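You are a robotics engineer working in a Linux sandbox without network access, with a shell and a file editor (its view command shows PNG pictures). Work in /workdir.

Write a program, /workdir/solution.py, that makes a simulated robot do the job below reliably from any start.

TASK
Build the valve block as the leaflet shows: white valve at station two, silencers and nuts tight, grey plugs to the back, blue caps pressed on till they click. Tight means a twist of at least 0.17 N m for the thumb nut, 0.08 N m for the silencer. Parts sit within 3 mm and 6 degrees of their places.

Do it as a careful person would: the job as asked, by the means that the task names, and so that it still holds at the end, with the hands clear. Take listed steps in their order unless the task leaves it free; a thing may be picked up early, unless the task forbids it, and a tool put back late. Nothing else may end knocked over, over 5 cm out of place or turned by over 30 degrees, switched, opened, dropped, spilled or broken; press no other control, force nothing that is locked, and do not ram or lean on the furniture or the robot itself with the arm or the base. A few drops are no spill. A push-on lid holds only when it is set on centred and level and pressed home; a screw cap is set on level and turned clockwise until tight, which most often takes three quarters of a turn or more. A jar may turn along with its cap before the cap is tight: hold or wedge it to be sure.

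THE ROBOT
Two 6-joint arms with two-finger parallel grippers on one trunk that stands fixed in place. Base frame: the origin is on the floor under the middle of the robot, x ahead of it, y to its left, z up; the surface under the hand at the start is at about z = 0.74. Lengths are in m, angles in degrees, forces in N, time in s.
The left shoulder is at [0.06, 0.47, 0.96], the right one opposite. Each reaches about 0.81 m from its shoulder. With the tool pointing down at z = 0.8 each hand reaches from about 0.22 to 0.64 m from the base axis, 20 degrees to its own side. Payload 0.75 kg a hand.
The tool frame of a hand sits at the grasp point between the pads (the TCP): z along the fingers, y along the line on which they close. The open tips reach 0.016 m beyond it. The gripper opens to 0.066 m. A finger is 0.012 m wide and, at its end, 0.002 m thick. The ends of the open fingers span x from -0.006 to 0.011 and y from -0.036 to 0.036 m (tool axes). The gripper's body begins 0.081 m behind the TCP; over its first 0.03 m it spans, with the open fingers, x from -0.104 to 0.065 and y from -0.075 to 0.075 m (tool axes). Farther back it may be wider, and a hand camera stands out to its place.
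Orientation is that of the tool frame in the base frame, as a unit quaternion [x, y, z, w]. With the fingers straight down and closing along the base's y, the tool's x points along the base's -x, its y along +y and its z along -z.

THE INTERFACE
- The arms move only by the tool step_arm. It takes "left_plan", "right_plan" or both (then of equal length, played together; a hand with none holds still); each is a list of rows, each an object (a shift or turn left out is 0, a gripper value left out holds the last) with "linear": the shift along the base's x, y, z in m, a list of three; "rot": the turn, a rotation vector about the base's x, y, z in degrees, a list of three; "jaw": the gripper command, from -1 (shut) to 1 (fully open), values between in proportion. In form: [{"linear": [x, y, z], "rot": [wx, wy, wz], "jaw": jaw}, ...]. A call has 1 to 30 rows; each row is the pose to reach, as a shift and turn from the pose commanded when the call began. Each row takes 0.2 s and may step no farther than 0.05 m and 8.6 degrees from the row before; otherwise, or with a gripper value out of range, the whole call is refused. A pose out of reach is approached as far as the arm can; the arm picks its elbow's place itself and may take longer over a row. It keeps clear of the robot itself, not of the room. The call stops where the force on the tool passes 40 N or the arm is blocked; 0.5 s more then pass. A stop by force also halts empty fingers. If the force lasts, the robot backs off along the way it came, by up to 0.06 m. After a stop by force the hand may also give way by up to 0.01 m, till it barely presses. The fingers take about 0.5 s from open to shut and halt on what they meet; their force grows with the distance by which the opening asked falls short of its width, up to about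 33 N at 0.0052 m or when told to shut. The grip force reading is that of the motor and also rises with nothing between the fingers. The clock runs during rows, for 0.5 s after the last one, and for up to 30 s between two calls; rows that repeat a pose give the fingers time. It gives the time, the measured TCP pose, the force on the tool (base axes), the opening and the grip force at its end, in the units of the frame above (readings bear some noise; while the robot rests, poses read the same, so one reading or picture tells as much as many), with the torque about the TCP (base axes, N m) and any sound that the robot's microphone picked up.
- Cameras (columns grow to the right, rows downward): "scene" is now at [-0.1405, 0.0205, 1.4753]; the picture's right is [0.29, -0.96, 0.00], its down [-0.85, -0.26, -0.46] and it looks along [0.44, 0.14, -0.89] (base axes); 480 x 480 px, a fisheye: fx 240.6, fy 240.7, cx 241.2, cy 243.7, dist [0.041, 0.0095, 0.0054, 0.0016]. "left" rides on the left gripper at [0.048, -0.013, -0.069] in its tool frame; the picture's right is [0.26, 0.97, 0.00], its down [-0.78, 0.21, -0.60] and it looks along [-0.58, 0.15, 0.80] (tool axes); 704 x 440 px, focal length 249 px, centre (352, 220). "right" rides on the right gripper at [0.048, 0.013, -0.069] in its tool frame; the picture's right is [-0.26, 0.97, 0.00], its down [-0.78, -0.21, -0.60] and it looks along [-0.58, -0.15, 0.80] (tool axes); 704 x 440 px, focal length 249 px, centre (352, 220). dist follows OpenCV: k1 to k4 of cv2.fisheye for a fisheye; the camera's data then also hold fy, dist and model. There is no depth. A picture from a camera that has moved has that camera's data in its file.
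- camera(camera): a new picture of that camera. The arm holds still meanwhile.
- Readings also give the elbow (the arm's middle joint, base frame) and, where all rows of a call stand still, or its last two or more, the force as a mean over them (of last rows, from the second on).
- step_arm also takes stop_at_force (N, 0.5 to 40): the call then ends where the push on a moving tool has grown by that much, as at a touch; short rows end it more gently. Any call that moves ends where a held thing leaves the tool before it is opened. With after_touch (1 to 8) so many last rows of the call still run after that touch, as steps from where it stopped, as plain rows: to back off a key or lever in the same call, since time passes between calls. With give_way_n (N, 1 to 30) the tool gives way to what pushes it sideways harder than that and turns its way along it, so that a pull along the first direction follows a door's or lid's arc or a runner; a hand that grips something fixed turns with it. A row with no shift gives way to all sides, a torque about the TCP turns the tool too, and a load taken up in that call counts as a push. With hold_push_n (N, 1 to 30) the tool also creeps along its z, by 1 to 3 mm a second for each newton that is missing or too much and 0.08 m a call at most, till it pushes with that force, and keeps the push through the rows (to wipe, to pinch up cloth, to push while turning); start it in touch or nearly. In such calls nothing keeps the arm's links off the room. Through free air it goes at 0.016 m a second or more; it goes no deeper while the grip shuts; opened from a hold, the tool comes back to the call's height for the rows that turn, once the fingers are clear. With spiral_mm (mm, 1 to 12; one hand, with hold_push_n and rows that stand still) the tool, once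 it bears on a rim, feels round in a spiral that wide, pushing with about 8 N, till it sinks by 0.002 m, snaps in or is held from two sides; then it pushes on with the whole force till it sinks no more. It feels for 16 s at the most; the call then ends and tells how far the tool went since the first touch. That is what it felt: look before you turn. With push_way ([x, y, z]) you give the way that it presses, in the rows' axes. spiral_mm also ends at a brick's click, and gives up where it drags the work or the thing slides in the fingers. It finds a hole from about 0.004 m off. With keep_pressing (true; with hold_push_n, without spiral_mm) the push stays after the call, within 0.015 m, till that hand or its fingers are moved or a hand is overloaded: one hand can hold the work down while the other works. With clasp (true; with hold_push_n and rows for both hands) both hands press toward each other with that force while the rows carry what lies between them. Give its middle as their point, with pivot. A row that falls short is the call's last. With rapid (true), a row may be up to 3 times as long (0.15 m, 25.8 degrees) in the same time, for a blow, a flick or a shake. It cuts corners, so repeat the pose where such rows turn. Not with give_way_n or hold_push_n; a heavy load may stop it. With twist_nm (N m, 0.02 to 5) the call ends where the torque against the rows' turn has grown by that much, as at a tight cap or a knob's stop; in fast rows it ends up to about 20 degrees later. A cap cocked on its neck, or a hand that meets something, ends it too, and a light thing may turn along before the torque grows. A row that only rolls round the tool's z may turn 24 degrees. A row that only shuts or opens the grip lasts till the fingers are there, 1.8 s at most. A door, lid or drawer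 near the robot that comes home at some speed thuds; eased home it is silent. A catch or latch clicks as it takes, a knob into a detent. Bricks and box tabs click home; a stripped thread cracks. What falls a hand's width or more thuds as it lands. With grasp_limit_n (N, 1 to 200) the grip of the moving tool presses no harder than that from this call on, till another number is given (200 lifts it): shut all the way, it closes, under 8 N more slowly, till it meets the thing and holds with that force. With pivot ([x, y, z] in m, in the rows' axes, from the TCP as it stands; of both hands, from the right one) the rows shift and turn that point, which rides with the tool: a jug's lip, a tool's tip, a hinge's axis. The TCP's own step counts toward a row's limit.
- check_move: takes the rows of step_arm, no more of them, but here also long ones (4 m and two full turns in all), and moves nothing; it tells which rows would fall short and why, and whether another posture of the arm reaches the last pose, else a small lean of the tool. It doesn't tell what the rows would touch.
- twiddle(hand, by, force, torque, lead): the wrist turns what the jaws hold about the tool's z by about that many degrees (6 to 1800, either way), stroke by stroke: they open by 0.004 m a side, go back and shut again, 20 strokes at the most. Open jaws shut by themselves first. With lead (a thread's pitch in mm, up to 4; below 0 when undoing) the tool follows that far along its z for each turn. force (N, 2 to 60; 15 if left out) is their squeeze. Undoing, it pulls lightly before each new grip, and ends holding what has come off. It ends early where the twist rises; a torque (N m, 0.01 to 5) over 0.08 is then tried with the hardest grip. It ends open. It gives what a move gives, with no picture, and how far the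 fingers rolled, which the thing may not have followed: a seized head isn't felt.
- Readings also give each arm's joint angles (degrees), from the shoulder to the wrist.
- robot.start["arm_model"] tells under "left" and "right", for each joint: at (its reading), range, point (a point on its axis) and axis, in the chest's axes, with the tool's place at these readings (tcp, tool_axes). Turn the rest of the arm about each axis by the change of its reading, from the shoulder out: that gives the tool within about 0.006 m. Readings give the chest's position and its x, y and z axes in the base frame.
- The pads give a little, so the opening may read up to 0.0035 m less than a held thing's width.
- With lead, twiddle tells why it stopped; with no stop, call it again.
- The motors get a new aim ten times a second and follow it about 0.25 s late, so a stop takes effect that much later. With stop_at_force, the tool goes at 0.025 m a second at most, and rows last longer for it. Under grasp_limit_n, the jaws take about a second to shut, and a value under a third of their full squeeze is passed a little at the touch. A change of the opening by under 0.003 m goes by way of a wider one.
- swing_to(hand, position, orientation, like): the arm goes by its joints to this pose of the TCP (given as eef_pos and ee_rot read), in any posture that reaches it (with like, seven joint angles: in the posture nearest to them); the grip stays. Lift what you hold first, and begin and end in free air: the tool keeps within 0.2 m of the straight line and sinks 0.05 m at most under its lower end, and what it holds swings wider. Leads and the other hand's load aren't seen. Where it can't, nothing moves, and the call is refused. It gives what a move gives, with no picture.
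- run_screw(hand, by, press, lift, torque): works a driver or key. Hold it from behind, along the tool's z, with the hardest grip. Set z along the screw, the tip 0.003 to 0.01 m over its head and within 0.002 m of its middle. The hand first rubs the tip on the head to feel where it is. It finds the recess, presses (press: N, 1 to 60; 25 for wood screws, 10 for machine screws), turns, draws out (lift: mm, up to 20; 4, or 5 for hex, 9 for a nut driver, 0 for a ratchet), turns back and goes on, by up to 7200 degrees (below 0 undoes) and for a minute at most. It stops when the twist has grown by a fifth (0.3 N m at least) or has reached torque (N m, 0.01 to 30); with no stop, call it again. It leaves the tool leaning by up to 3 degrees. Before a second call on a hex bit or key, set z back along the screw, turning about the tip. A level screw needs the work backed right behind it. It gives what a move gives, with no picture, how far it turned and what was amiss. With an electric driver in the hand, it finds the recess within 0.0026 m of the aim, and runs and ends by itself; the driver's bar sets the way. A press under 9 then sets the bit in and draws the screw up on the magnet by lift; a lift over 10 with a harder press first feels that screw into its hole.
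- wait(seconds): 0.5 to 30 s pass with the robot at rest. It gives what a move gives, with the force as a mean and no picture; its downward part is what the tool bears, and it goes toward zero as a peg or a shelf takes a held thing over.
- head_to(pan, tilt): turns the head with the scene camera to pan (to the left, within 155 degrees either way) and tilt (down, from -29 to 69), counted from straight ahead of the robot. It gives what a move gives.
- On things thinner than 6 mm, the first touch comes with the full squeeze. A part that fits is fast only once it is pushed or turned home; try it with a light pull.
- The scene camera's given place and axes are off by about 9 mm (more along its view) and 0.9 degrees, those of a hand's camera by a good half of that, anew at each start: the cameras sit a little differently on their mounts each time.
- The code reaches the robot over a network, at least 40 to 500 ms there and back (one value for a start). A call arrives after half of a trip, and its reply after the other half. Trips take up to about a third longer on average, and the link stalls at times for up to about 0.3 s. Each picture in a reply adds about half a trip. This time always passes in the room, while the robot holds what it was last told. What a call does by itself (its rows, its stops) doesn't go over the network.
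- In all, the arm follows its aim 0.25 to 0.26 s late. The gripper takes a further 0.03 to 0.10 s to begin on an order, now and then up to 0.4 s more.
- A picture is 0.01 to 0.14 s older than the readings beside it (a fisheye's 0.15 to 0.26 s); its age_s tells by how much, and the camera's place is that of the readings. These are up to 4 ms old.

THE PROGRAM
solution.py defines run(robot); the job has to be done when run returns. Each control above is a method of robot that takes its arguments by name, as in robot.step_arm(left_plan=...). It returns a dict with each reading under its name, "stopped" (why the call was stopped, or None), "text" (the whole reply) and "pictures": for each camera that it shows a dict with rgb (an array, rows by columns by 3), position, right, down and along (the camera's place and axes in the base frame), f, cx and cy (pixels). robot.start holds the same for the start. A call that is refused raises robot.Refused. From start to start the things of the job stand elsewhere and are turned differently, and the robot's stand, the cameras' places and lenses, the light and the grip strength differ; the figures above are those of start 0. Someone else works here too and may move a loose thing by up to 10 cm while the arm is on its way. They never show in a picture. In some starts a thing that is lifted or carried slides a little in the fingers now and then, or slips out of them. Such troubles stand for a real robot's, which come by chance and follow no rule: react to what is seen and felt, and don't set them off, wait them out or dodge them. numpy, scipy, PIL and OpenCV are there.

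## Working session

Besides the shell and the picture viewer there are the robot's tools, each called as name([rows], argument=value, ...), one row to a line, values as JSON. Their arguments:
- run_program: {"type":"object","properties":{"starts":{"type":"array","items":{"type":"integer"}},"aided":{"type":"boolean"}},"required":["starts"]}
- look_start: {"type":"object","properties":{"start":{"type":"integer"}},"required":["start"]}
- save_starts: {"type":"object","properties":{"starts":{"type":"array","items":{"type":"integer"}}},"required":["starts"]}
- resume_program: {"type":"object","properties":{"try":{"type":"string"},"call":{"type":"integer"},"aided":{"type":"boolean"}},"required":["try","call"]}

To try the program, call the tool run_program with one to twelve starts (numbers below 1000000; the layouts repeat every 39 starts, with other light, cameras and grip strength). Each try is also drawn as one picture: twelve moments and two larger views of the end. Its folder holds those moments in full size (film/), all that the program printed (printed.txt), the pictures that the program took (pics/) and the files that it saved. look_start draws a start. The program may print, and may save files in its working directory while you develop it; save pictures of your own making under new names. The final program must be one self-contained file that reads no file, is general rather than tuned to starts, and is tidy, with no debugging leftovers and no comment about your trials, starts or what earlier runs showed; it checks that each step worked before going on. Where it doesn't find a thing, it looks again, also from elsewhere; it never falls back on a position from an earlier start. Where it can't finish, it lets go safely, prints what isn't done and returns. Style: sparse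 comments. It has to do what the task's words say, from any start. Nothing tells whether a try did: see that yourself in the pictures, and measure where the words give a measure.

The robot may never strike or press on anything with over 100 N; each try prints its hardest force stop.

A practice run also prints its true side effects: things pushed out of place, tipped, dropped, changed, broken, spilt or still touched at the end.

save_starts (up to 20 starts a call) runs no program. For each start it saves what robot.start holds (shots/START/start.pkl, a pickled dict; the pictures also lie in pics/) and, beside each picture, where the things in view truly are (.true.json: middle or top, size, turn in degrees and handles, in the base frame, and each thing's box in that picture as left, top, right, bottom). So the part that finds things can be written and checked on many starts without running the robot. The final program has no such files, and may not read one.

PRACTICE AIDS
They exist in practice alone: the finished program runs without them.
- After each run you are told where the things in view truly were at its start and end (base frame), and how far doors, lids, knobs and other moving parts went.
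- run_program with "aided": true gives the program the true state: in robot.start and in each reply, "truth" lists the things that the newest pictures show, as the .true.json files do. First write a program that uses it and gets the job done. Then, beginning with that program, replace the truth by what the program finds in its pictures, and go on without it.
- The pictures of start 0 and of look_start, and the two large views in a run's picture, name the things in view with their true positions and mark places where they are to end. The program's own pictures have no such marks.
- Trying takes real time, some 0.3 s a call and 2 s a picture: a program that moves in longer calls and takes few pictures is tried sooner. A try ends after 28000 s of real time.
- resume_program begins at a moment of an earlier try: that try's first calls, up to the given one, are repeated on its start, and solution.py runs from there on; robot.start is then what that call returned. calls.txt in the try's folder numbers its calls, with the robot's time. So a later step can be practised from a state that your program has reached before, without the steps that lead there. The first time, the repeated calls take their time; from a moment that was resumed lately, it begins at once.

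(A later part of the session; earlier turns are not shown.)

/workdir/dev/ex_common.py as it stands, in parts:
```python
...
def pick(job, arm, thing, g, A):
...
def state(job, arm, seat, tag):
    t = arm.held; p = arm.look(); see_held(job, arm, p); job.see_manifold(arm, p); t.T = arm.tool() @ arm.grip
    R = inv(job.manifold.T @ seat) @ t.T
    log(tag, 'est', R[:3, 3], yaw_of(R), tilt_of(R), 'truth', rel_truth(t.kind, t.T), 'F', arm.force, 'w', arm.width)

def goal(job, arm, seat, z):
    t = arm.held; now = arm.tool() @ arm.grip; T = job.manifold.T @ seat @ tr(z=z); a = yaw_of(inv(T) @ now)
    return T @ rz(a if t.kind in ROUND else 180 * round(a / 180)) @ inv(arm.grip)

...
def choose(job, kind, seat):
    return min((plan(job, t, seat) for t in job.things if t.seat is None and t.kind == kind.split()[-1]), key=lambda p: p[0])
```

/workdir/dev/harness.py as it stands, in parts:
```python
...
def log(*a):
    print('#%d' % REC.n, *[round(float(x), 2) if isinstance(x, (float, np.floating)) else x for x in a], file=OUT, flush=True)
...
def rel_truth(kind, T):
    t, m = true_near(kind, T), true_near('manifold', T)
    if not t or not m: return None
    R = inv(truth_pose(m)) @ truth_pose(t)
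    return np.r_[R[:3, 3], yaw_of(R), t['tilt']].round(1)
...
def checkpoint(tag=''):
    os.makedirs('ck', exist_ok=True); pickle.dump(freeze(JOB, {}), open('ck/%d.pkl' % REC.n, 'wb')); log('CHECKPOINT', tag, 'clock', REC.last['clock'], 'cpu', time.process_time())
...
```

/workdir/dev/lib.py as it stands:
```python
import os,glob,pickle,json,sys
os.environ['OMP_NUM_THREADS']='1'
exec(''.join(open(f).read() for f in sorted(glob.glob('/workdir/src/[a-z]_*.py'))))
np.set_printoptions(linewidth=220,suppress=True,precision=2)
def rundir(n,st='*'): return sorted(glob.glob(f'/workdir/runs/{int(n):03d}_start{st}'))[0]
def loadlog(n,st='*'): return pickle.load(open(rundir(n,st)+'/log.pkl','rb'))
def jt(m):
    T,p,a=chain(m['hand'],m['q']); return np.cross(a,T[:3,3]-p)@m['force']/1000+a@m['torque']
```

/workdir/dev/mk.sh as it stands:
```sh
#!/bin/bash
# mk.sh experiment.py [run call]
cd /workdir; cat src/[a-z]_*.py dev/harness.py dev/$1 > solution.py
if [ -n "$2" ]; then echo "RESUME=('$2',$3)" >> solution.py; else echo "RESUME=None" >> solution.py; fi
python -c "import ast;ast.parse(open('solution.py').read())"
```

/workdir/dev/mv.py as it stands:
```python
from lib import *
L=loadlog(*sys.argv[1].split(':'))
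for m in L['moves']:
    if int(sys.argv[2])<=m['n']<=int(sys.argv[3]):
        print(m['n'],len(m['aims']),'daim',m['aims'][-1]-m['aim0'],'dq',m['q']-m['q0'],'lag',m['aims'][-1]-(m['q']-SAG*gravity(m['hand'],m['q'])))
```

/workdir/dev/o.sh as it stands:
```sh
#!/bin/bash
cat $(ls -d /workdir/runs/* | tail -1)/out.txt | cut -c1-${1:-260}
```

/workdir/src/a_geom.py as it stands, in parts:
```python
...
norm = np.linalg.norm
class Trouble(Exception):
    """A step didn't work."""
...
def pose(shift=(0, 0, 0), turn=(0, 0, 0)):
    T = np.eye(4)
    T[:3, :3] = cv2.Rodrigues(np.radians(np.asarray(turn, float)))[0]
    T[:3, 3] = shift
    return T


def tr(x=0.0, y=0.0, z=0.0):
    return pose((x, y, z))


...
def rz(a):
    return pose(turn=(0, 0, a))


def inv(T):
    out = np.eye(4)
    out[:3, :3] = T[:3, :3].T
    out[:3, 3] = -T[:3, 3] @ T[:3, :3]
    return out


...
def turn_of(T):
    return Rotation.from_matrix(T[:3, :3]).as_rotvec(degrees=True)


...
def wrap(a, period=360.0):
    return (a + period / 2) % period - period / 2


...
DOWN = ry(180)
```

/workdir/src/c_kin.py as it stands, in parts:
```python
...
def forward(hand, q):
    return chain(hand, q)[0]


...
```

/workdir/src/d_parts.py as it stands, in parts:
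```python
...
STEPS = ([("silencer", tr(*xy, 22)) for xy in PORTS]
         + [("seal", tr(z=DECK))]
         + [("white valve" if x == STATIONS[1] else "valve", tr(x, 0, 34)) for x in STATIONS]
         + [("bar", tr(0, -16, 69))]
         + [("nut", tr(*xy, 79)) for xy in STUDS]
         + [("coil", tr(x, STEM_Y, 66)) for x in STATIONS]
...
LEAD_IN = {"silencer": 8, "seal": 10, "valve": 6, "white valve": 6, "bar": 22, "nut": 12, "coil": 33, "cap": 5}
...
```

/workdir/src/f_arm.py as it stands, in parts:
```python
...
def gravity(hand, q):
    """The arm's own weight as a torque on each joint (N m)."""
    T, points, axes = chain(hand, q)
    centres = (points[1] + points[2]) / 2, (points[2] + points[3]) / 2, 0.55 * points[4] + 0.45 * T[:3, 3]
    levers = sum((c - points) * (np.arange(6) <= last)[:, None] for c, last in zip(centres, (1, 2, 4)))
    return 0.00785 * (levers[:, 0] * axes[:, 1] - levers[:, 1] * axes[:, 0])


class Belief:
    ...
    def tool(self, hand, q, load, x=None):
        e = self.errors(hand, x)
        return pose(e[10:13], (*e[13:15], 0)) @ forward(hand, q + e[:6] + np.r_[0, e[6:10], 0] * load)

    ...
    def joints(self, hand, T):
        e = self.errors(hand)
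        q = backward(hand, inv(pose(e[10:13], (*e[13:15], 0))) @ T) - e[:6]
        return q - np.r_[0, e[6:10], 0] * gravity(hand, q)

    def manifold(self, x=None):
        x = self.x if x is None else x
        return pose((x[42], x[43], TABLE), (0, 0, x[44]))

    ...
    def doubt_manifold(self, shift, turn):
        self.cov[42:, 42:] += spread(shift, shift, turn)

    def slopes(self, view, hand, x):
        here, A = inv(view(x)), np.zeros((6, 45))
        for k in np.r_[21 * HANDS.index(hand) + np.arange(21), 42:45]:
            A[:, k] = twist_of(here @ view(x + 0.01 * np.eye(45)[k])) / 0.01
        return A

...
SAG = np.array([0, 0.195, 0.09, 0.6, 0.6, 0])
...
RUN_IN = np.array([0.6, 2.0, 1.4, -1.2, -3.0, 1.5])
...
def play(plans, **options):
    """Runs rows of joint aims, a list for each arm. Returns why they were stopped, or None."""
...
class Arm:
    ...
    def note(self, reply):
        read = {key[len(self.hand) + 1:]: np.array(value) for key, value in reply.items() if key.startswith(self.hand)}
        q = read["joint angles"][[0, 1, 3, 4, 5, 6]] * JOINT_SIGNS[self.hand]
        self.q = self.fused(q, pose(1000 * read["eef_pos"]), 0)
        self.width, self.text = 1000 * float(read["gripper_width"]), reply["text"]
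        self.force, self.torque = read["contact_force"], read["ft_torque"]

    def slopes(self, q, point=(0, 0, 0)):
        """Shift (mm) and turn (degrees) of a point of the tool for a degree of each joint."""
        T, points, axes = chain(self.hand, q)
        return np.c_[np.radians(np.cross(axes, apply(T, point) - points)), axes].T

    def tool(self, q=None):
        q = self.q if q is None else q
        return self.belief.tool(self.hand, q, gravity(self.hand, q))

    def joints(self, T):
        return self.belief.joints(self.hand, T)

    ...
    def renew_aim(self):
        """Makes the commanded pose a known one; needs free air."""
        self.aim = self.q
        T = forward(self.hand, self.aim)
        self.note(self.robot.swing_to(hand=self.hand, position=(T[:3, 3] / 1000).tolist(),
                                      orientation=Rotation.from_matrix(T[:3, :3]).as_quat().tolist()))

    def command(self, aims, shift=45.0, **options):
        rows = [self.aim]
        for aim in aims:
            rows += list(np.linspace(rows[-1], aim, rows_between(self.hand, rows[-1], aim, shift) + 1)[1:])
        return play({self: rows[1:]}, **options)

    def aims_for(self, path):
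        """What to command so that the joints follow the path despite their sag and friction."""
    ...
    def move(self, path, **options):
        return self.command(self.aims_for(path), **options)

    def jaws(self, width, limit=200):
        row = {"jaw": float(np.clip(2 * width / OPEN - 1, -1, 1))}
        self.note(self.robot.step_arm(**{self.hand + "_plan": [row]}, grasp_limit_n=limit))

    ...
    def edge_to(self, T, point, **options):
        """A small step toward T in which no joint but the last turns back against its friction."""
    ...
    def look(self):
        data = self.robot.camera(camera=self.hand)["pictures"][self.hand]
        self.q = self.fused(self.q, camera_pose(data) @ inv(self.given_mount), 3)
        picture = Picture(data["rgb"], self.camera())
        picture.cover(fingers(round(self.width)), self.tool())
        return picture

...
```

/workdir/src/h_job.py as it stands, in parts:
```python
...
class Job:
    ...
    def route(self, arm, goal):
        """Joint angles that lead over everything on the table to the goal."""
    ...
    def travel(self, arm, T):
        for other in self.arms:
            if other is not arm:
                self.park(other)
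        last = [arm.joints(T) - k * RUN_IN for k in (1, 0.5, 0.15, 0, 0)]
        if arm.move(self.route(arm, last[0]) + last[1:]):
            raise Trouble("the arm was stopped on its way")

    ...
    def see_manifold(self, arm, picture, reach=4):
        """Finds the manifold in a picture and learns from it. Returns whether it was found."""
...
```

```bash
cd /workdir/dev && sed -i "s/print(m\['n'\],len/print(m['n'],m['force'],m['torque'],len/" mv.py && python mv.py 16 30 46 && python mv.py 14 38 69 | cut -c1-200 && python show.py 16 2 1.5 39 44 crop=150,0,560,300
```

```text
31 [0.1 0.5 4.4] [-0.1   0.19 -0.03] 2 daim [ 0.    4.31  1.26 -0.43 -5.39  0.7 ] dq [-0.02  4.19  1.2  -0.46 -5.3   0.8 ] lag [ 0.27  1.03  0.36 -0.05 -0.25  0.3 ]
32 [0.9 0.1 4.5] [-0.1   0.14 -0.05] 2 daim [ 0.05  3.03  0.4  -0.14 -3.42  0.2 ] dq [ 0.26  3.1   0.13 -0.32 -3.08  0.8 ] lag [ 0.07  0.98  0.62  0.13 -0.59 -0.3 ]
33 [0.5 0.1 4.8] [-0.16  0.15 -0.13] 2 daim [ 0.    1.38  0.27 -0.16 -1.78 -0.07] dq [ 0.07  1.53  0.04 -0.11 -1.41  0.  ] lag [-0.01  0.84  0.84  0.08 -0.96 -0.37]
36 [ 0.7 -1.2 -7.2] [ 0.2  -0.13 -0.03] 5 daim [ 0.2  -8.33 -2.42  0.18  8.69 -0.58] dq [-0.   -6.67 -1.18  0.2   7.94 -0.3 ] lag [ 0.16 -0.9  -0.43  0.05  0.06 -0.05]
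38 [0.9 1.5 3.5] [-0.11  0.18 -0.03] 25 daim [  -1.91   22.98  -37.5     0.6    16.08 -158.31] dq [  -1.93   21.27  -37.82    0.8    15.98 -158.5 ] lag [ 0.18  1.31 -0.01 -0.13  0.1   0.14]
40 [-1.4 -2.   3. ] [-0.04  0.17 -0.03] 2 daim [ 0.13  0.45  0.   -0.24 -0.37  0.28] dq [ 0.18  0.55  0.02 -0.28 -0.08  0.43] lag [ 0.12  1.23 -0.06 -0.   -0.19  0.02]
41 [-7.9 -5.3  2.5] [-0.11  0.21 -0.06] 2 daim [ 0.05  0.37  0.   -0.13 -0.58  0.16] dq [ 0.02  0.65 -0.06 -0.03 -0.12  0.1 ] lag [ 0.15  0.95 -0.01 -0.1  -0.66  0.08]
42 [-4.9 -3.6  2.8] [-0.12  0.18 -0.07] 2 daim [ 0.03  0.23  0.   -0.13 -0.76  0.16] dq [ 0.02  0.12 -0.04 -0.09 -0.87  0.1 ] lag [ 0.16  1.06  0.03 -0.14 -0.55  0.14]
43 [-0.5  0.   2.9] [-0.11  0.16 -0.03] 2 daim [ 0.03  0.63  0.   -0.07 -0.43  0.1 ] dq [ 0.01  0.44  0.   -0.09 -0.91  0.1 ] lag [ 0.18  1.26  0.03 -0.12 -0.06  0.14]
45 [0.7 0.7 2.7] [-0.11  0.18 -0.06] 2 daim [-0.    0.31  0.1  -0.   -0.41  0.01] dq [-0.04  0.37 -0.04  0.03 -0.43  0.01] lag [ 0.18  1.23  0.1  -0.12 -0.05  0.15]
46 [ 0.9  1.  10. ] [-0.14  0.32 -0.03] 2 daim [-0.    0.31  0.1  -0.   -0.41  0.01] dq [ 0.02  0.05  0.07 -0.09 -0.27  0.1 ] lag [ 0.16  1.5   0.13 -0.03 -0.19  0.05]
38 [1.  0.9 3.6] [-0.13  0.23 -0.01] 11 daim [ -1.8   22.78 -37.94   0.45  16.97  -2.2 ] dq [ -1.86  20.74 -38.26   0.54  17.35  -2.46] lag [ 0.2   1.29  0.29  0.07 -0.44  0.15]
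40 [2.1 1.3 3.7] [-0.1   0.2  -0.07] 2 daim [ 0.    0.36  0.45 -0.17 -1.05  0.17] dq [ 0.01  0.53  0.15  0.01 -0.78  0.11] lag [ 0.19  1.1   0.6  -0.11 -0.72  0.22]
41 [2.5 1.4 4.3] [-0.11  0.2  -0.04] 2 daim [ 0.    0.25  0.43 -0.18 -0.87  0.16] dq [ 0.06  0.33  0.3  -0.18 -0.88  0.3 ] lag [ 0.14  1.01  0.72 -0.11 -0.71  0.09]
42 [1.4 0.6 2.9] [-0.09  0.2  -0.06] 2 daim [ 0.    0.28  0.37 -0.17 -0.73  0.15] dq [-0.03  0.09  0.66 -0.11 -0.96  0.1 ] lag [ 0.16  1.2   0.43 -0.17 -0.48  0.14]
43 [2.3 1.8 3.5] [-0.1   0.2  -0.01] 2 daim [ 0.    0.45  0.12 -0.08 -0.59  0.09] dq [ 0.04  0.47  0.08 -0.09 -0.6   0.  ] lag [ 0.12  1.18  0.47 -0.16 -0.47  0.23]
45 [0.9 2.6 4.1] [-0.1   0.23 -0.05] 2 daim [-0.    0.43  0.11 -0.01 -0.54  0.01] dq [-0.04  0.19  0.11  0.01 -0.42  0.09] lag [ 0.15  1.36  0.54 -0.16 -0.62  0.14]
46 [ 3.7  3.  12.8] [-0.11  0.31 -0.07] 2 daim [-0.    0.43  0.11 -0.01 -0.54  0.01] dq [ 0.21  0.26  0.2   0.   -0.79  0.1 ] lag [-0.05  1.53  0.46 -0.17 -0.37  0.05]
47 [2.6 1.7 3.7] [-0.14  0.21 -0.03] 15 daim [-0.26 -2.55 -0.57  1.51  2.94 -1.05] dq [-0.52 -2.12 -0.24  1.59  2.38 -1.1 ] lag [ 0.21  1.08  0.14 -0.25  0.19  0.1 ]
48 [0.3 0.  3.2] [-0.13  0.2  -0.08] 2 daim [ 0.03  0.18  0.   -0.05 -0.19  0.07] dq [ 0.04  0.17  0.02 -0.09 -0.12  0.  ] lag [ 0.21  1.09  0.12 -0.22  0.12  0.17]
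49 [-0.8 -1.8  2. ] [-0.09  0.21 -0.03] 2 daim [ 0.02  0.47  0.03 -0.02 -0.48  0.06] dq [ 0.07  0.49  0.04 -0.01 -0.37  0.1 ] lag [ 0.16  1.08  0.11 -0.23  0.01  0.13]
50 [-3.3 -3.2  2.4] [-0.1   0.25 -0.04] 2 daim [ 0.    0.44  0.06 -0.07 -0.55  0.07] dq [ 0.    0.68 -0.05 -0.   -0.43  0.1 ] lag [ 0.15  0.84  0.22 -0.3  -0.11  0.1 ]
51 [-2.4 -2.7  2.4] [-0.1   0.21 -0.03] 2 daim [ 0.    0.24  0.11 -0.07 -0.51  0.07] dq [-0.01  0.11  0.04 -0.   -0.27  0.  ] lag [ 0.16  0.98  0.29 -0.36 -0.34  0.17]
53 [-0.4 -0.9  6.4] [-0.12  0.25 -0.02] 2 daim [-0.    0.43  0.12  0.   -0.55 -0.01] dq [-0.01  0.38  0.05  0.02 -0.67  0.01] lag [ 0.15  1.05  0.36 -0.36 -0.27  0.16]
54 [-2.4 -0.6 11.3] [-0.17  0.29 -0.03] 2 daim [-0.    0.43  0.12  0.   -0.55 -0.01] dq [ 0.06  0.01  0.   -0.08 -0.3   0.  ] lag [ 0.1   1.47  0.47 -0.27 -0.51  0.15]
55 [0.2 0.1 2.8] [-0.11  0.18 -0.03] 14 daim [-0.19 -2.11 -0.54  0.43  2.43 -0.27] dq [-0.46 -1.82 -0.19  0.38  2.02 -0.5 ] lag [ 0.37  1.17  0.13 -0.22 -0.1   0.39]
56 [-2.9 -3.6  3.1] [-0.1   0.19 -0.01] 2 daim [ 0.17  0.26  0.   -0.04 -0.46  0.22] dq [ 0.12  0.42  0.01  0.01 -0.1   0.1 ] lag [ 0.43  1.01  0.11 -0.27 -0.46  0.5 ]
57 [-3.5 -3.4  3.6] [-0.11  0.21 -0.03] 2 daim [ 0.09  0.32  0.   -0.06 -0.65  0.16] dq [ 0.4   0.29 -0.02 -0.3  -0.71  0.8 ] lag [ 0.11  1.04  0.13 -0.03 -0.39 -0.14]
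58 [-0.1  0.2  3.9] [-0.14  0.23 -0.04] 2 daim [ 0.    0.5   0.09 -0.28 -0.56  0.19] dq [ 0.01  0.45  0.03 -0.09 -0.7   0.  ] lag [ 0.1   1.09  0.19 -0.21 -0.25  0.05]
59 [0.2 0.2 3.8] [-0.06  0.14  0.  ] 2 daim [ 0.    0.45  0.21 -0.29 -0.53  0.19] dq [-0.02  0.51  0.08 -0.41 -0.62  0.2 ] lag [ 0.12  1.04  0.33 -0.09 -0.17  0.04]
61 [-1.8 -3.5  8.6] [-0.14  0.25 -0.07] 2 daim [-0.    0.43  0.11  0.   -0.54 -0.  ] dq [-0.02  0.2   0.01 -0.04 -0.22  0.15] lag [ 0.09  1.28  0.41 -0.   -0.53 -0.06]
62 [ 0.1 -1.5 12.9] [-0.15  0.29 -0.11] 2 daim [-0.    0.43  0.11  0.   -0.54 -0.  ] dq [ 0.04 -0.04  0.07 -0.12 -0.51  0.2 ] lag [ 0.05  1.75  0.45  0.12 -0.57 -0.27]
63 [1.8 0.6 2.8] [-0.13  0.22 -0.03] 15 daim [-0.46 -2.75  0.21  0.95  2.46 -0.67] dq [-0.51 -1.96 -0.01  1.29  2.18 -1.2 ] lag [ 0.1   0.94  0.67 -0.23 -0.29  0.27]
64 [2.4 1.4 3.7] [-0.08  0.24  0.  ] 2 daim [ 0.    0.22  0.2  -0.09 -0.39  0.07] dq [ 0.01  0.2   0.24  0.01 -0.48  0.  ] lag [ 0.09  0.96  0.63 -0.32 -0.21  0.33]
65 [ 2.3 -0.2  3.4] [-0.1   0.2  -0.05] 2 daim [ 0.    0.4   0.17 -0.11 -0.52  0.09] dq [ 0.08  0.52  0.05 -0.47 -0.31  0.4 ] lag [ 0.01  0.84  0.75  0.04 -0.42  0.02]
66 [2.2 1.5 3.3] [-0.12  0.22 -0.06] 2 daim [ 0.01  0.32  0.2   0.   -0.61  0.05] dq [ 0.    0.23  0.26  0.   -0.57  0.1 ] lag [ 0.02  0.93  0.69  0.04 -0.46 -0.03]
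67 [2.  0.8 4. ] [-0.11  0.24 -0.03] 2 daim [ 0.    0.47  0.15  0.   -0.67  0.05] dq [-0.01  0.51  0.16 -0.04 -0.73  0.  ] lag [ 0.03  0.89  0.68  0.08 -0.4   0.02]
69 [ 2.1  1.8 11.2] [-0.16  0.31 -0.07] 2 daim [-0.    0.43  0.11  0.   -0.54 -0.01] dq [ 0.01  0.07  0.13 -0.08 -0.36  0.22] lag [ 0.01  1.23  0.68  0.18 -0.66 -0.19]
```

View /tmp/a.png

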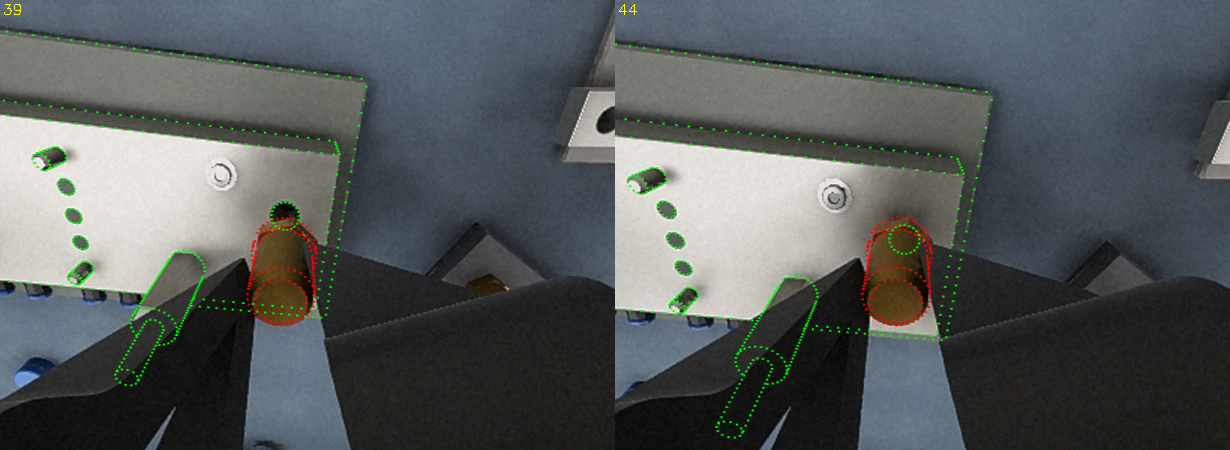

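```bash
cd /workdir && cat > dev/ex2.py <<'EOF'
def main(job):
    arm = job.arms[1]
    T = tr(420, -180, 880) @ rz(40) @ DOWN
    def st(rows): arm.note(REC.step_arm(right_plan=rows)); return arm.q
    def R(l=(0,0,0), r=(0,0,0)): return dict(linear=[x / 1000 for x in l], rot=list(r))
    for name, calls, every in (('zero', [[R((0,0,1e-3))]] * 20, 2), ('z10', [[R((0,0,10))], [R((0,0,-10))]] * 12, 2), ('z30', [[R((0,0,30))], [R((0,0,-30))]] * 12, 2), ('z1', [[R((0,0,1))], [R((0,0,-1))]] * 10, 2),
                               ('incall', [[R((10,20,20))] * 2 + [R()] * 2] * 12, 1), ('incall7', [([R((10,20,20))] * 2 + [R()] * 2) * 7] * 6, 1)):
        arm.renew_aim(); arm.move([arm.joints(T) - k * RUN_IN for k in (1, 1, 1, .5, .15, 0, 0)]); q0 = arm.q; T0 = forward(arm.hand, q0)
        log(name)
        for k, c in enumerate(calls):
            q = st(c); T1 = forward(arm.hand, q)
            if k % every == every - 1: log(q - q0, (T1 - T0)[:3, 3], turn_of(T1 @ inv(T0)))
EOF
dev/mk.sh ex2.py 014_start8 26
```

```text
(no output)
```

resume_program(try="014_start8", call=26, aided=true)

```text
start 8: the program ran to its end; ended at 230 s after 118 calls; force stops 0; side effects: none; picture: runs/017_start8/film.png
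truly, at the start (base frame, m): valve manifold middle [0.412, -0.042, 0.785], turned -92.0 degrees; seal plate middle [0.53, -0.37, 0.757], turned -86.0 degrees; clamp bar middle [0.46, -0.375, 0.76], turned -86.0 degrees; solenoid valve middle [0.498, 0.251, 0.772], turned 105.0 degrees; valve coil middle [0.485, 0.175, 0.754], turned -140.0 degrees; solenoid valve middle [0.526, 0.091, 0.772], turned 73.0 degrees; valve coil middle [0.414, 0.352, 0.754], turned 113.0 degrees; solenoid valve middle [0.351, 0.255, 0.772], turned 174.0 degrees; valve coil middle [0.277, 0.354, 0.754], turned 50.0 degrees; solenoid valve middle [0.594, 0.364, 0.772], turned 6.0 degrees; valve coil middle [0.662, 0.242, 0.754], turned -177.0 degrees; coil cap middle [0.293, 0.127, 0.746], turned -172.0 degrees; coil cap middle [0.247, -0.035, 0.746], turned 103.0 degrees; coil cap middle [0.27, -0.072, 0.746], turned 100.0 degrees; coil cap middle [0.306, -0.041, 0.746], turned 92.0 degrees; thumb nut middle [0.299, -0.13, 0.747], turned -33.0 degrees
truly, at the end (base frame, m): valve manifold middle [0.412, -0.042, 0.785], turned -92.0 degrees; seal plate middle [0.53, -0.37, 0.757], turned -86.0 degrees; clamp bar middle [0.46, -0.375, 0.76], turned -86.0 degrees; solenoid valve middle [0.498, 0.251, 0.772], turned 105.0 degrees; valve coil middle [0.485, 0.175, 0.754], turned -140.0 degrees; solenoid valve middle [0.526, 0.091, 0.772], turned 73.0 degrees; valve coil middle [0.414, 0.352, 0.754], turned 113.0 degrees; solenoid valve middle [0.351, 0.255, 0.772], turned 174.0 degrees; valve coil middle [0.277, 0.354, 0.754], turned 50.0 degrees; solenoid valve middle [0.594, 0.364, 0.772], turned 6.0 degrees; valve coil middle [0.662, 0.242, 0.754], turned -177.0 degrees; coil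 cap middle [0.306, -0.041, 0.746], turned 92.0 degrees; silencer middle [0.382, -0.266, 0.766], turned 60.0 degrees; silencer holder middle [0.37, -0.288, 0.747], turned -120.0 degrees; ribbed rest middle [0.505, -0.372, 0.747], turned -86.0 degrees; leaflet middle [0.708, -0.032, 0.873], turned -79.0 degrees
```

```bash
cd /workdir && dev/o.sh
```

```text
#28 zero
#30 [ 0.01  0.01  0.09  0.   -0.01  0.  ] [-0.41 -0.21 -0.49] [-0.05  0.07  0.01]
#32 [ 0.03  0.05  0.13 -0.03 -0.05  0.  ] [-0.58 -0.24 -1.03] [-0.1   0.08  0.05]
#34 [ 0.06  0.08  0.17 -0.02 -0.11  0.  ] [-0.82 -0.09 -1.51] [-0.1   0.11  0.08]
#36 [ 0.04  0.11  0.21 -0.02 -0.1   0.  ] [-0.92 -0.38 -1.89] [-0.15  0.16  0.06]
#38 [ 0.05  0.14  0.22 -0.02 -0.11  0.  ] [-1.02 -0.39 -2.18] [-0.17  0.19  0.07]
#40 [ 0.07  0.21  0.2  -0.01 -0.1   0.  ] [-1.11 -0.29 -2.6 ] [-0.2   0.23  0.08]
#42 [ 0.08  0.23  0.22 -0.01 -0.1   0.  ] [-1.31 -0.29 -2.89] [-0.23  0.27  0.09]
#44 [ 0.07  0.24  0.25 -0.01 -0.15  0.  ] [-1.26 -0.33 -3.07] [-0.22  0.25  0.09]
#46 [ 0.08  0.25  0.26 -0.01 -0.15  0.  ] [-1.35 -0.33 -3.26] [-0.23  0.27  0.1 ]
#48 [ 0.08  0.29  0.25 -0.01 -0.13  0.  ] [-1.43 -0.41 -3.5 ] [-0.27  0.31  0.09]
#50 z10
#52 [ 0.02  0.03  0.3   0.01 -0.01  0.  ] [-1.41 -0.92 -1.68] [-0.2   0.25  0.02]
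#54 [ 0.09  0.03  0.31 -0.   -0.11  0.1 ] [-1.51 -0.3  -1.68] [-0.14  0.17  0.  ]
#56 [ 0.1   0.04  0.38  0.   -0.13  0.1 ] [-1.83 -0.42 -2.08] [-0.17  0.21  0.01]
#58 [ 0.22  0.03  0.51  0.01 -0.2   0.3 ] [-2.8  -0.01 -2.68] [-0.2   0.25 -0.07]
#60 [ 0.29  0.03  0.39 -0.1  -0.22  0.3 ] [-2.32  0.69 -2.08] [-0.18  0.07  0.05]
#62 [ 0.31  0.04  0.65 -0.1  -0.28  0.3 ] [-3.38  0.01 -3.38] [-0.31  0.23  0.07]
#64 [ 0.3   0.02  0.9  -0.1  -0.41  0.3 ] [-4.11 -0.61 -4.39] [-0.38  0.32  0.08]
#66 [ 0.3   0.04  0.77 -0.1  -0.44  0.2 ] [-3.44 -0.13 -3.97] [-0.29  0.22  0.18]
#68 [ 0.3   0.01  1.21 -0.1  -0.6   0.2 ] [-4.9  -1.3  -5.79] [-0.45  0.41  0.19]
#70 [ 0.3   0.04  1.   -0.1  -0.42  0.2 ] [-4.51 -1.01 -4.98] [-0.45  0.41  0.18]
#72 [ 0.29  0.03  0.51 -0.1  -0.21  0.2 ] [-2.91  0.2  -2.68] [-0.28  0.19  0.15]
#74 [ 0.29  0.05  0.73 -0.1  -0.5   0.2 ] [-3.1   0.1  -3.87] [-0.23  0.15  0.18]
#76 z30
#78 [ 0.04 -0.12  0.12  0.02  0.02 -0.1 ] [-0.67 -0.1   0.39] [-0.01  0.04  0.13]
#80 [0.2  0.01 0.03 0.   0.02 0.1 ] [-1.18  1.11 -0.2 ] [-0.03  0.03  0.1 ]
#82 [ 0.19 -0.12  0.19 -0.01  0.    0.1 ] [-1.6   0.61  0.09] [-0.05  0.04  0.09]
#84 [ 0.3   0.18 -0.68 -0.    0.53  0.1 ] [-0.18  2.92  1.79] [-0.03 -0.    0.15]
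#86 [ 0.28  0.45 -0.93 -0.01  0.5   0.1 ] [0.79 3.51 0.78] [-0.03 -0.01  0.14]
#88 [ 0.19  0.43 -0.42 -0.01  0.22 -0.2 ] [-0.19  1.81 -1.44] [-0.16  0.18  0.37]
#90 [ 0.17  0.43 -0.56 -0.01  0.19 -0.2 ] [ 0.58  2.2  -0.83] [-0.06  0.05  0.36]
#92 [ 0.13  0.5  -0.47  0.01  0.02 -0.2 ] [ 0.73  2.01 -1.81] [-0.03  0.06  0.32]
#94 [ 0.1   0.27 -0.21  0.    0.11 -0.2 ] [-0.19  0.9  -1.21] [-0.12  0.14  0.29]
#96 [ 0.11  0.39 -0.5   0.    0.1  -0.3 ] [ 0.9  1.9 -0.8] [-0.01  0.02  0.4 ]
#98 [ 0.14  0.49 -1.01 -0.02  0.6   0.1 ] [1.58 2.62 0.89] [-0.08  0.01 -0.  ]
#100 [ 0.31  0.48 -0.46  0.    0.44  0.1 ] [-1.26  2.12 -1.72] [-0.31  0.34  0.17]
#102 z1
#104 [ 0.04  0.18  0.02 -0.02  0.03  0.  ] [-0.5  -0.16 -1.52] [-0.17  0.16  0.04]
#106 [ 0.04  0.21  0.   -0.03  0.1   0.  ] [-0.62 -0.28 -1.69] [-0.22  0.22  0.04]
#108 [ 0.04  0.25 -0.   -0.09  0.12  0.  ] [-0.57 -0.5  -1.93] [-0.3   0.22  0.06]
#110 [ 0.    0.25 -0.01 -0.1   0.11  0.  ] [-0.29 -0.69 -1.93] [-0.3   0.2   0.03]
#112 [-0.09  0.24  0.05 -0.1   0.06 -0.1 ] [ 0.05 -1.36 -2.14] [-0.3   0.22  0.04]
#114 [-0.1   0.26  0.05 -0.1   0.06 -0.1 ] [ 0.05 -1.46 -2.33] [-0.32  0.23  0.03]
#116 [-0.12  0.3   0.03 -0.11  0.07 -0.1 ] [ 0.15 -1.55 -2.56] [-0.34  0.25  0.02]
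#118 [-0.12  0.34  0.01 -0.11  0.04 -0.1 ] [ 0.32 -1.47 -2.74] [-0.33  0.24  0.02]
#120 [-0.13  0.35  0.   -0.11  0.02 -0.1 ] [ 0.41 -1.47 -2.83] [-0.33  0.23  0.02]
#122 [-0.14  0.38  0.   -0.12  0.01 -0.1 ] [ 0.5  -1.58 -3.01] [-0.34  0.24  0.  ]
#124 incall
#125 [ 0.33  1.97 -0.38 -0.29  0.52  0.2 ] [ -3.07  -0.4  -13.92] [-1.57  1.41  0.21]
#126 [ 0.58  2.11 -0.59 -0.31  0.6   0.4 ] [ -3.71   1.51 -14.09] [-1.6   1.38  0.26]
#127 [ 0.5   2.48 -0.69 -0.3   0.32  0.4 ] [ -2.68   1.71 -16.62] [-1.57  1.38  0.2 ]
#128 [ 0.51  2.72 -0.57 -0.3   0.41  0.4 ] [ -3.79   0.81 -19.09] [-1.87  1.73  0.2 ]
#129 [ 0.48  2.7  -0.8  -0.31  0.7   0.4 ] [ -3.31   0.81 -17.8 ] [-1.9   1.74  0.15]
#130 [ 0.55  2.53 -0.66 -0.32  0.72  0.4 ] [ -4.1    0.83 -17.09] [-1.91  1.73  0.22]
#131 [ 0.81  2.54 -1.72 -0.3   1.17  0.5 ] [ -2.02   5.38 -12.27] [-1.52  1.26  0.33]
#132 [ 0.8   2.63 -1.02 -0.3   0.87  0.6 ] [ -4.33   3.38 -16.18] [-1.82  1.62  0.26]
#133 [ 0.75  2.58 -0.64 -0.32  0.48  0.6 ] [ -4.63   2.51 -17.61] [-1.79  1.58  0.25]
#134 [ 0.82  2.47 -0.35 -0.3   0.48  0.6 ] [ -6.12   2.07 -18.01] [-1.89  1.72  0.31]
#135 [ 0.68  2.49 -0.09 -0.31  0.11  0.6 ] [ -5.6    1.02 -19.41] [-1.83  1.66  0.2 ]
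#136 [ 0.47  2.42 -0.18 -0.31  0.11  0.4 ] [ -4.1    0.12 -18.49] [-1.73  1.57  0.19]
#138 incall7
#139 [ 0.22  2.33 -0.5   0.01  0.43  0.1 ] [ -2.87  -0.19 -16.34] [-1.46  1.7   0.08]
#140 [ 0.06  1.97 -0.15 -0.01  0.55 -0.1 ] [ -3.47  -2.45 -15.03] [-1.56  1.8   0.12]
#141 [ 0.38  2.59 -1.03 -0.    0.75  0.2 ] [ -2.56   1.74 -16.02] [-1.52  1.72  0.12]
#142 [ 0.71  2.21 -0.38  0.    0.61  0.5 ] [ -6.18   2.11 -15.9 ] [-1.59  1.8   0.16]
#143 [ 0.44  2.3  -0.76 -0.02  0.63  0.2 ] [ -3.29   1.65 -14.91] [-1.44  1.61  0.2 ]
#144 [ 0.21  1.97 -0.28  0.    0.72  0.  ] [ -4.08  -1.39 -14.42] [-1.58  1.83  0.14]
```

```bash
cd /workdir && cat > dev/ex2.py <<'EOF'
def main(job):
    arm = job.arms[1]
    T = tr(420, -250, 1010) @ rz(40) @ DOWN; D = np.array([0.12, 0.05, 0.15, -0.1, -0.2, 0.1])
    for k, n, rep in ((.5,1,0),(1,1,0),(2,1,0),(2,1,1),(2,4,0),(4,1,0),(4,4,0),(4,10,0),(8,1,0),(8,10,0)):
        arm.move([arm.joints(T)]); arm.renew_aim(); arm.move([arm.joints(T) + j * D for j in (5, 10, 15, 20, 20)])
        E = []
        for i in range(20):
            a0 = arm.aim; play({arm: list(np.linspace(a0, a0 + k * D, n + 1)[1:]) + [a0 + k * D] * rep})
            E.append(np.kron(np.eye(2), rz(-arm.q[0])[:3, :3]) @ arm.slopes(arm.q) @ (arm.q - SAG * gravity(arm.hand, arm.q) - arm.aim))
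        E = np.array(E); log(k, n, rep, 'step', norm((arm.slopes(arm.q) @ D * k)[:3]), 'sd1', np.diff(E, axis=0).std(0), 'sd4', (E[4:] - E[:-4]).std(0)); log('   ', E[:, 1].round(1))
EOF
dev/mk.sh ex2.py 014_start8 26
```

```text
(no output)
```

resume_program(try="014_start8", call=26)

```text
start 8: the program ran to its end; ended at 401 s after 230 calls; force stops 0; side effects: none; picture: runs/018_start8/film.png
truly, at the start (base frame, m): valve manifold middle [0.412, -0.042, 0.785], turned -92.0 degrees; seal plate middle [0.53, -0.37, 0.757], turned -86.0 degrees; clamp bar middle [0.46, -0.375, 0.76], turned -86.0 degrees; solenoid valve middle [0.498, 0.251, 0.772], turned 105.0 degrees; valve coil middle [0.485, 0.175, 0.754], turned -140.0 degrees; solenoid valve middle [0.526, 0.091, 0.772], turned 73.0 degrees; valve coil middle [0.414, 0.352, 0.754], turned 113.0 degrees; solenoid valve middle [0.351, 0.255, 0.772], turned 174.0 degrees; valve coil middle [0.277, 0.354, 0.754], turned 50.0 degrees; solenoid valve middle [0.594, 0.364, 0.772], turned 6.0 degrees; valve coil middle [0.662, 0.242, 0.754], turned -177.0 degrees; coil cap middle [0.293, 0.127, 0.746], turned -172.0 degrees; coil cap middle [0.247, -0.035, 0.746], turned 103.0 degrees; coil cap middle [0.27, -0.072, 0.746], turned 100.0 degrees; coil cap middle [0.306, -0.041, 0.746], turned 92.0 degrees; thumb nut middle [0.299, -0.13, 0.747], turned -33.0 degrees
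truly, at the end (base frame, m): valve manifold middle [0.412, -0.042, 0.785], turned -92.0 degrees; seal plate middle [0.53, -0.37, 0.757], turned -86.0 degrees; clamp bar middle [0.46, -0.375, 0.76], turned -86.0 degrees; solenoid valve middle [0.498, 0.251, 0.772], turned 105.0 degrees; valve coil middle [0.485, 0.175, 0.754], turned -140.0 degrees; solenoid valve middle [0.526, 0.091, 0.772], turned 73.0 degrees; valve coil middle [0.414, 0.352, 0.754], turned 113.0 degrees; solenoid valve middle [0.351, 0.255, 0.772], turned 174.0 degrees; valve coil middle [0.277, 0.354, 0.754], turned 50.0 degrees; solenoid valve middle [0.594, 0.364, 0.772], turned 6.0 degrees; valve coil middle [0.662, 0.242, 0.754], turned -177.0 degrees; coil cap middle [0.293, 0.127, 0.746], turned -172.0 degrees; coil cap middle [0.247, -0.035, 0.746], turned 103.0 degrees; coil cap middle [0.27, -0.072, 0.746], turned 100.0 degrees; coil cap middle [0.306, -0.041, 0.746], turned 92.0 degrees; thumb nut middle [0.299, -0.13, 0.747], turned -33.0 degrees
```

```bash
cd /workdir && dev/o.sh
```

```text
#49 0.5 1 0 step 0.62 sd1 [0.4  0.32 0.58 0.11 0.12 0.07] sd4 [0.75 0.8  0.67 0.16 0.15 0.1 ]
#49     [-0.8 -0.7 -0.5 -0.3 -0.1 -0.3 -0.3 -0.6 -1.2 -1.4 -1.2 -1.7 -1.6 -1.3 -1.3 -1.2 -0.3 -0.1 -0.3 -0.6]
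#72 1 1 0 step 1.23 sd1 [0.37 0.48 0.64 0.18 0.09 0.08] sd4 [0.63 0.94 1.44 0.29 0.15 0.17]
#72     [-1.9 -1.8 -1.9 -2.  -1.5 -0.6 -0.7 -0.3 -0.8 -1.6 -1.3 -1.7 -2.4 -1.6 -1.4 -1.5 -1.1 -1.  -1.2 -2. ]
#95 2 1 0 step 2.45 sd1 [0.43 0.49 0.88 0.22 0.12 0.16] sd4 [0.57 0.72 1.21 0.21 0.23 0.22]
#95     [-0.7 -0.7 -1.2 -0.9 -0.4 -0.8 -0.9 -0.  -1.  -0.7 -0.3 -1.4 -1.7 -1.6 -1.9 -2.  -1.4 -1.1 -1.4 -1.6]
#118 2 1 1 step 2.45 sd1 [0.44 0.51 0.96 0.23 0.13 0.15] sd4 [0.64 0.77 1.07 0.28 0.14 0.17]
#118     [-1.5 -0.3 -0.5 -0.5 -0.5 -0.4 -0.9 -1.4 -0.8 -0.2 -0.7 -1.  -1.8 -1.5 -1.6 -1.3 -0.6 -0.3 -1.  -0.7]
#141 2 4 0 step 2.45 sd1 [0.34 0.51 0.96 0.18 0.18 0.16] sd4 [0.69 0.65 1.25 0.2  0.15 0.17]
#141     [-1.6 -0.3 -0.9 -1.4 -1.1 -0.6 -0.7 -1.3 -0.9 -0.4 -0.2 -0.4 -0.6 -1.1 -1.7 -1.3 -1.3 -1.3 -0.6 -1.2]
#164 4 1 0 step 4.85 sd1 [0.5  0.72 0.84 0.24 0.13 0.12] sd4 [1.01 1.23 0.82 0.26 0.15 0.12]
#164     [-1.8 -1.2 -1.9 -1.1 -0.5 -1.1 -1.5 -1.4 -2.3 -3.  -3.5 -3.4 -1.9 -2.5 -2.2 -1.2 -2.5 -1.8 -2.2 -1.9]
#187 4 4 0 step 4.84 sd1 [0.66 0.61 1.12 0.2  0.15 0.16] sd4 [0.9  0.56 1.46 0.25 0.12 0.13]
#187     [-0.7 -0.4 -1.8 -1.7 -0.3 -1.2 -0.5 -1.  -1.  -1.3 -1.4 -0.6 -1.3 -1.6 -1.4 -1.3 -1.3 -1.6 -1.2 -1.5]
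#210 4 10 0 step 4.84 sd1 [0.7  0.64 1.29 0.19 0.18 0.1 ] sd4 [0.59 0.69 1.37 0.16 0.2  0.11]
#210     [-0.9 -2.2 -1.6 -1.5 -1.4 -0.3 -1.1 -0.4 -1.5 -1.3 -1.4 -0.8 -1.1 -1.9 -1.1 -1.  -0.7 -1.3 -1.3 -1.4]
#233 8 1 0 step 9.74 sd1 [0.51 0.65 0.77 0.12 0.17 0.18] sd4 [1.   1.07 1.01 0.19 0.18 0.15]
#233     [-0.9 -0.4 -0.2 -0.3 -0.8 -0.2 -2.1 -2.7 -2.  -1.8 -2.4 -1.9 -1.8 -1.6 -1.2 -0.8 -0.4 -1.6 -1.  -0.7]
#256 8 10 0 step 9.77 sd1 [0.67 0.82 0.98 0.21 0.14 0.17] sd4 [0.77 0.72 0.9  0.22 0.13 0.18]
#256     [-1.2 -2.  -1.8 -1.2 -1.7 -0.8 -1.4 -1.2 -1.1 -1.8 -2.  -0.9 -1.5 -1.4 -1.8 -2.2 -0.2 -2.  -1.2 -1.6]
```

```bash
cd /workdir && python - <<'EOF'
import re
p='src/f_arm.py'; s=open(p).read()
s=s.replace('''    def jaws(self, width, limit=200):''','''    def run_in(self, T, path=(), **options):
        """Goes along the path and on to T, and reckons the command, which drifts, from where it ends."""
        stopped = self.move([*path, *(self.joints(T) - k * RUN_IN for k in (1, 1, 0.5, 0.15, 0, 0))], **options)
        if not stopped:
            self.aim = self.aims_for([self.q])[0]
        return stopped

    def ease(self, push=(0, 0, 0), **options):
        """Aims the arm so that it stays where it is, or pushes by aiming so many mm beyond."""
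        self.way = np.zeros(6)
        beyond = self.joints(pose(push) @ self.tool()) - self.joints(self.tool())
        return self.command([self.q - SAG * gravity(self.hand, self.q) + wrap(beyond)] * 2, **options)

    def roll(self, to, step=23.0, **options):
        angles = np.linspace(self.aim[5], to, 2 + int(abs(to - self.aim[5]) / step))[1:]
        return play({self: [np.r_[self.aim[:5], a] for a in angles]}, **options)

    def jaws(self, width, limit=200):''')
open(p,'w').write(s)
p='src/h_job.py'; s=open(p).read()
s=s.replace('''        last = [arm.joints(T) - k * RUN_IN for k in (1, 0.5, 0.15, 0, 0)]
        if arm.move(self.route(arm, last[0]) + last[1:]):''','''        if arm.run_in(T, self.route(arm, arm.joints(T) - RUN_IN)):''')
open(p,'w').write(s)
EOF
cat >> dev/ex_common.py <<'EOF'

def home_in(arm, T, point, tol, room=14):
    """ends 0..4 mm over T"""
    for attempt in range(4):
        s = []
        for _ in range(12):
            miss = arm.miss(T, point); height = -miss[2]; s.append(miss[:3].round(1))
            if height < 4 and norm(miss[:2]) < tol * (1 + attempt / 4): log('  home', *s); return True
            if height < 1: break
            arm.edge_to(tr(z=max(2, 0.6 * height - 1)) @ T, point)
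        log('  AGAIN', *s)
        arm.run_in(tr(z=room) @ T)
    return False

def descend(arm, T, point):
    s = []; lag = 0
    while True:
        height = -arm.miss(T, point)[2]
        if lag > 4 or height < -2: break
        step = np.clip(height + 1, 3, 6); arm.edge_to(tr(z=height - step - .5) @ T, point)
        m = arm.miss(T, point); lag = max(0, lag + step - (height + m[2])); s.append(np.r_[-m[:3], arm.force[2]].round(1))
    log('  down', *s); return height

def over(job, arm, seat, B, tol=.9):
    t = arm.held; L = LEAD_IN[t.kind]
    job.travel(arm, tr(z=L + 16) @ B); job.belief.doubt_manifold(.5, .2); state(job, arm, seat, 'hover')
    T = goal(job, arm, seat, L); m = arm.miss(T, arm.grip[:3, 3])
    if norm(m[:2]) > 3 or norm(m[3:]) > 1.5: log('  rerun', m); arm.run_in(tr(z=14) @ T)
    home_in(arm, T, arm.grip[:3, 3], tol)

def screw(job, arm, seat, n, tq, f=12):
    t = arm.held; w = arm.width
    arm.ease((0, 0, -3))
    for k in range(n):
        st = arm.roll(165, twist_nm=tq); log('stroke', k, (inv(job.manifold.T @ seat) @ arm.tool())[:3, 3], arm.q, 'F', arm.force, 'T', arm.torque, arm.width, REC.last['clock'])
        if st: arm.look(); log(rel_truth(t.kind, t.T)); checkpoint('stopped'); return
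        if k == 0: arm.ease()
        arm.jaws(w + 7); arm.roll(-165); p = arm.look(); job.belief.doubt_manifold(.5, .2); job.see_manifold(arm, p); log('  back', (inv(job.manifold.T @ seat) @ arm.tool())[:3, 3], 'truth', rel_truth(t.kind, t.T), job.belief.x[42:])
        arm.jaws(0, f)
        if arm.width < 5: raise Trouble('lost')
EOF
cat > dev/ex1.py <<'EOF'
exec(open('/workdir/dev/ex_common.py').read())
def main(job):
    for kind, seat in [STEPS[1]]:
        c, arm, g, A, B, thing = choose(job, kind, seat)
        pick(job, arm, thing, g, A)
        B = B @ rz(-160 - arm.joints(B)[5])
        over(job, arm, seat, B); checkpoint('over'); h = descend(arm, goal(job, arm, seat, 4), arm.grip[:3, 3])
        state(job, arm, seat, 'down'); checkpoint('down')
        screw(job, arm, seat, 9, 0.1)
EOF
dev/mk.sh ex1.py 014_start8 26
```

```text
(no output)
```

resume_program(try="014_start8", call=26, aided=true)

```text
start 8: the program ran to its end; ended at 154 s after 43 calls; force stops 0; side effects: vt silencer1 is still touched; picture: runs/019_start8/film.png
truly, at the start (base frame, m): valve manifold middle [0.412, -0.042, 0.785], turned -92.0 degrees; seal plate middle [0.53, -0.37, 0.757], turned -86.0 degrees; clamp bar middle [0.46, -0.375, 0.76], turned -86.0 degrees; solenoid valve middle [0.498, 0.251, 0.772], turned 105.0 degrees; valve coil middle [0.485, 0.175, 0.754], turned -140.0 degrees; solenoid valve middle [0.526, 0.091, 0.772], turned 73.0 degrees; valve coil middle [0.414, 0.352, 0.754], turned 113.0 degrees; solenoid valve middle [0.351, 0.255, 0.772], turned 174.0 degrees; valve coil middle [0.277, 0.354, 0.754], turned 50.0 degrees; solenoid valve middle [0.594, 0.364, 0.772], turned 6.0 degrees; valve coil middle [0.662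, 0.242, 0.754], turned -177.0 degrees; coil cap middle [0.293, 0.127, 0.746], turned -172.0 degrees; coil cap middle [0.247, -0.035, 0.746], turned 103.0 degrees; coil cap middle [0.27, -0.072, 0.746], turned 100.0 degrees; coil cap middle [0.306, -0.041, 0.746], turned 92.0 degrees; thumb nut middle [0.299, -0.13, 0.747], turned -33.0 degrees
truly, at the end (base frame, m): valve manifold middle [0.413, -0.042, 0.785], turned -92.0 degrees; seal plate middle [0.53, -0.37, 0.757], turned -86.0 degrees; clamp bar middle [0.46, -0.375, 0.76], turned -86.0 degrees; solenoid valve middle [0.498, 0.251, 0.772], turned 105.0 degrees; valve coil middle [0.485, 0.175, 0.754], turned -140.0 degrees; solenoid valve middle [0.526, 0.091, 0.772], turned 73.0 degrees; valve coil middle [0.414, 0.352, 0.754], turned 113.0 degrees; solenoid valve middle [0.351, 0.255, 0.772], turned 174.0 degrees; valve coil middle [0.277, 0.354, 0.754], turned 50.0 degrees; solenoid valve middle [0.594, 0.364, 0.772], turned 6.0 degrees; valve coil middle [0.662, 0.242, 0.754], turned -177.0 degrees; coil cap middle [0.293, 0.127, 0.746], turned -172.0 degrees; coil cap middle [0.247, -0.035, 0.746], turned 103.0 degrees; coil cap middle [0.27, -0.072, 0.746], turned 100.0 degrees; coil cap middle [0.306, -0.041, 0.746], turned 92.0 degrees; thumb nut middle [0.299, -0.13, 0.747], turned -33.0 degrees
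```

```bash
cd /workdir && dev/o.sh
```

```text
#26 PICK silencer right lean 0 w 16 [ 42.53  17.03 128.87  -5.44  35.59  -1.88]
#29 part silencer 0.62 100 [ 0.29  0.38  0.2  -0.01  0.   -0.  ]
#34 part silencer 0.58 100 [ 0.26 -0.11  0.34 -0.01 -0.01  0.  ]
#35 shut 15.2 [-0.55 -0.05  1.26  0.55  0.14  0.1 ]
#37 lifted 15.2
#39 held silencer 0.49 48 [ 0.35 -0.29  0.71  0.65 -0.39  0.  ]
#39 hover est [-1.02 -0.51 26.64] 141.3 0.36 truth [133.8   7.7  48.  142.    1. ] F [ 1.2 -0.3  3.4] w 15.2
#42   home [  0.5  -1.  -18.6] [ -0.3  -1.6 -10. ] [-0.  -0.9 -6.1] [ 0.4  0.2 -2.4]
#42 CHECKPOINT over clock 96.8 cpu 1.83
#44   down [ 0.7 -0.   1.6  6.9] [ 0.9  0.   1.6 13.4]
#45 held silencer 0.51 47 [ 0.51 -0.17  0.72  0.6  -0.11 -0.  ]
#45 down est [-0.19  1.1   6.36] 141.3 0.44 truth [134.8   8.7  27.  142.    0. ] F [ 0.3  1.  13.4] w 15.2
#45 CHECKPOINT down clock 99.0 cpu 2.19
#47 stroke 0 [-0.14 -0.2  45.66] [ 41.04  34.26  89.9   -5.69  57.31 163.8 ] F [-4.8 -3.5 -2.3] T [-0.15  0.06  0.09] 15.2 106.1
#51   back [-0.71  0.37 46.94] truth [134.8   8.7  26.  180.    0. ] [412.42 -42.14 -91.93]
#53 stroke 1 [-0.65  0.33 46.76] [ 41.05  34.34  89.48  -5.71  57.78 164.  ] F [-2.6 -1.7  0. ] T [-0.02 -0.01  0.  ] 15.2 119.3
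#56   back [-1.51  2.   46.57] truth [ 134.8    8.7   25.  -137.     0. ] [412.4  -42.04 -91.99]
#58 stroke 2 [-1.49  0.38 45.97] [ 41.03  34.36  89.64  -5.39  57.34 163.7 ] F [ 2.4  2.3 -2. ] T [-0.19  0.06  0.05] 15.2 131.2
#61   back [-1.2   0.92 46.63] truth [ 133.8    7.7   24.  -105.     0. ] [412.18 -42.12 -92.06]
#63 stroke 3 [-1.58  1.01 46.94] [ 41.05  34.32  89.48  -5.48  57.61 163.8 ] F [-0.2  0.8 -0.8] T [-0.15  0.2  -0.02] 15.2 143.6
#66   back [-1.79  1.63 47.2 ] truth [133.8   7.7  23.  152.    0. ] [412.23 -42.11 -92.1 ]
#68    >> step_arm stopped in row 7 (right hand): the torque grew by the amount asked; the commanded pose is now the measured one ['stopped in row 7 (right hand): the torque grew by the amount asked; the commanded pose is now the measured one']
#68 stroke 4 [10.99  2.51 47.03] [ 40.14  34.19  89.73  -6.48  59.32 -44.1 ] F [0.3 1.6 1.2] T [-0.19  0.15  0.03] 0.0 153.2
#69 None
#69 CHECKPOINT stopped clock 153.2 cpu 3.64
```

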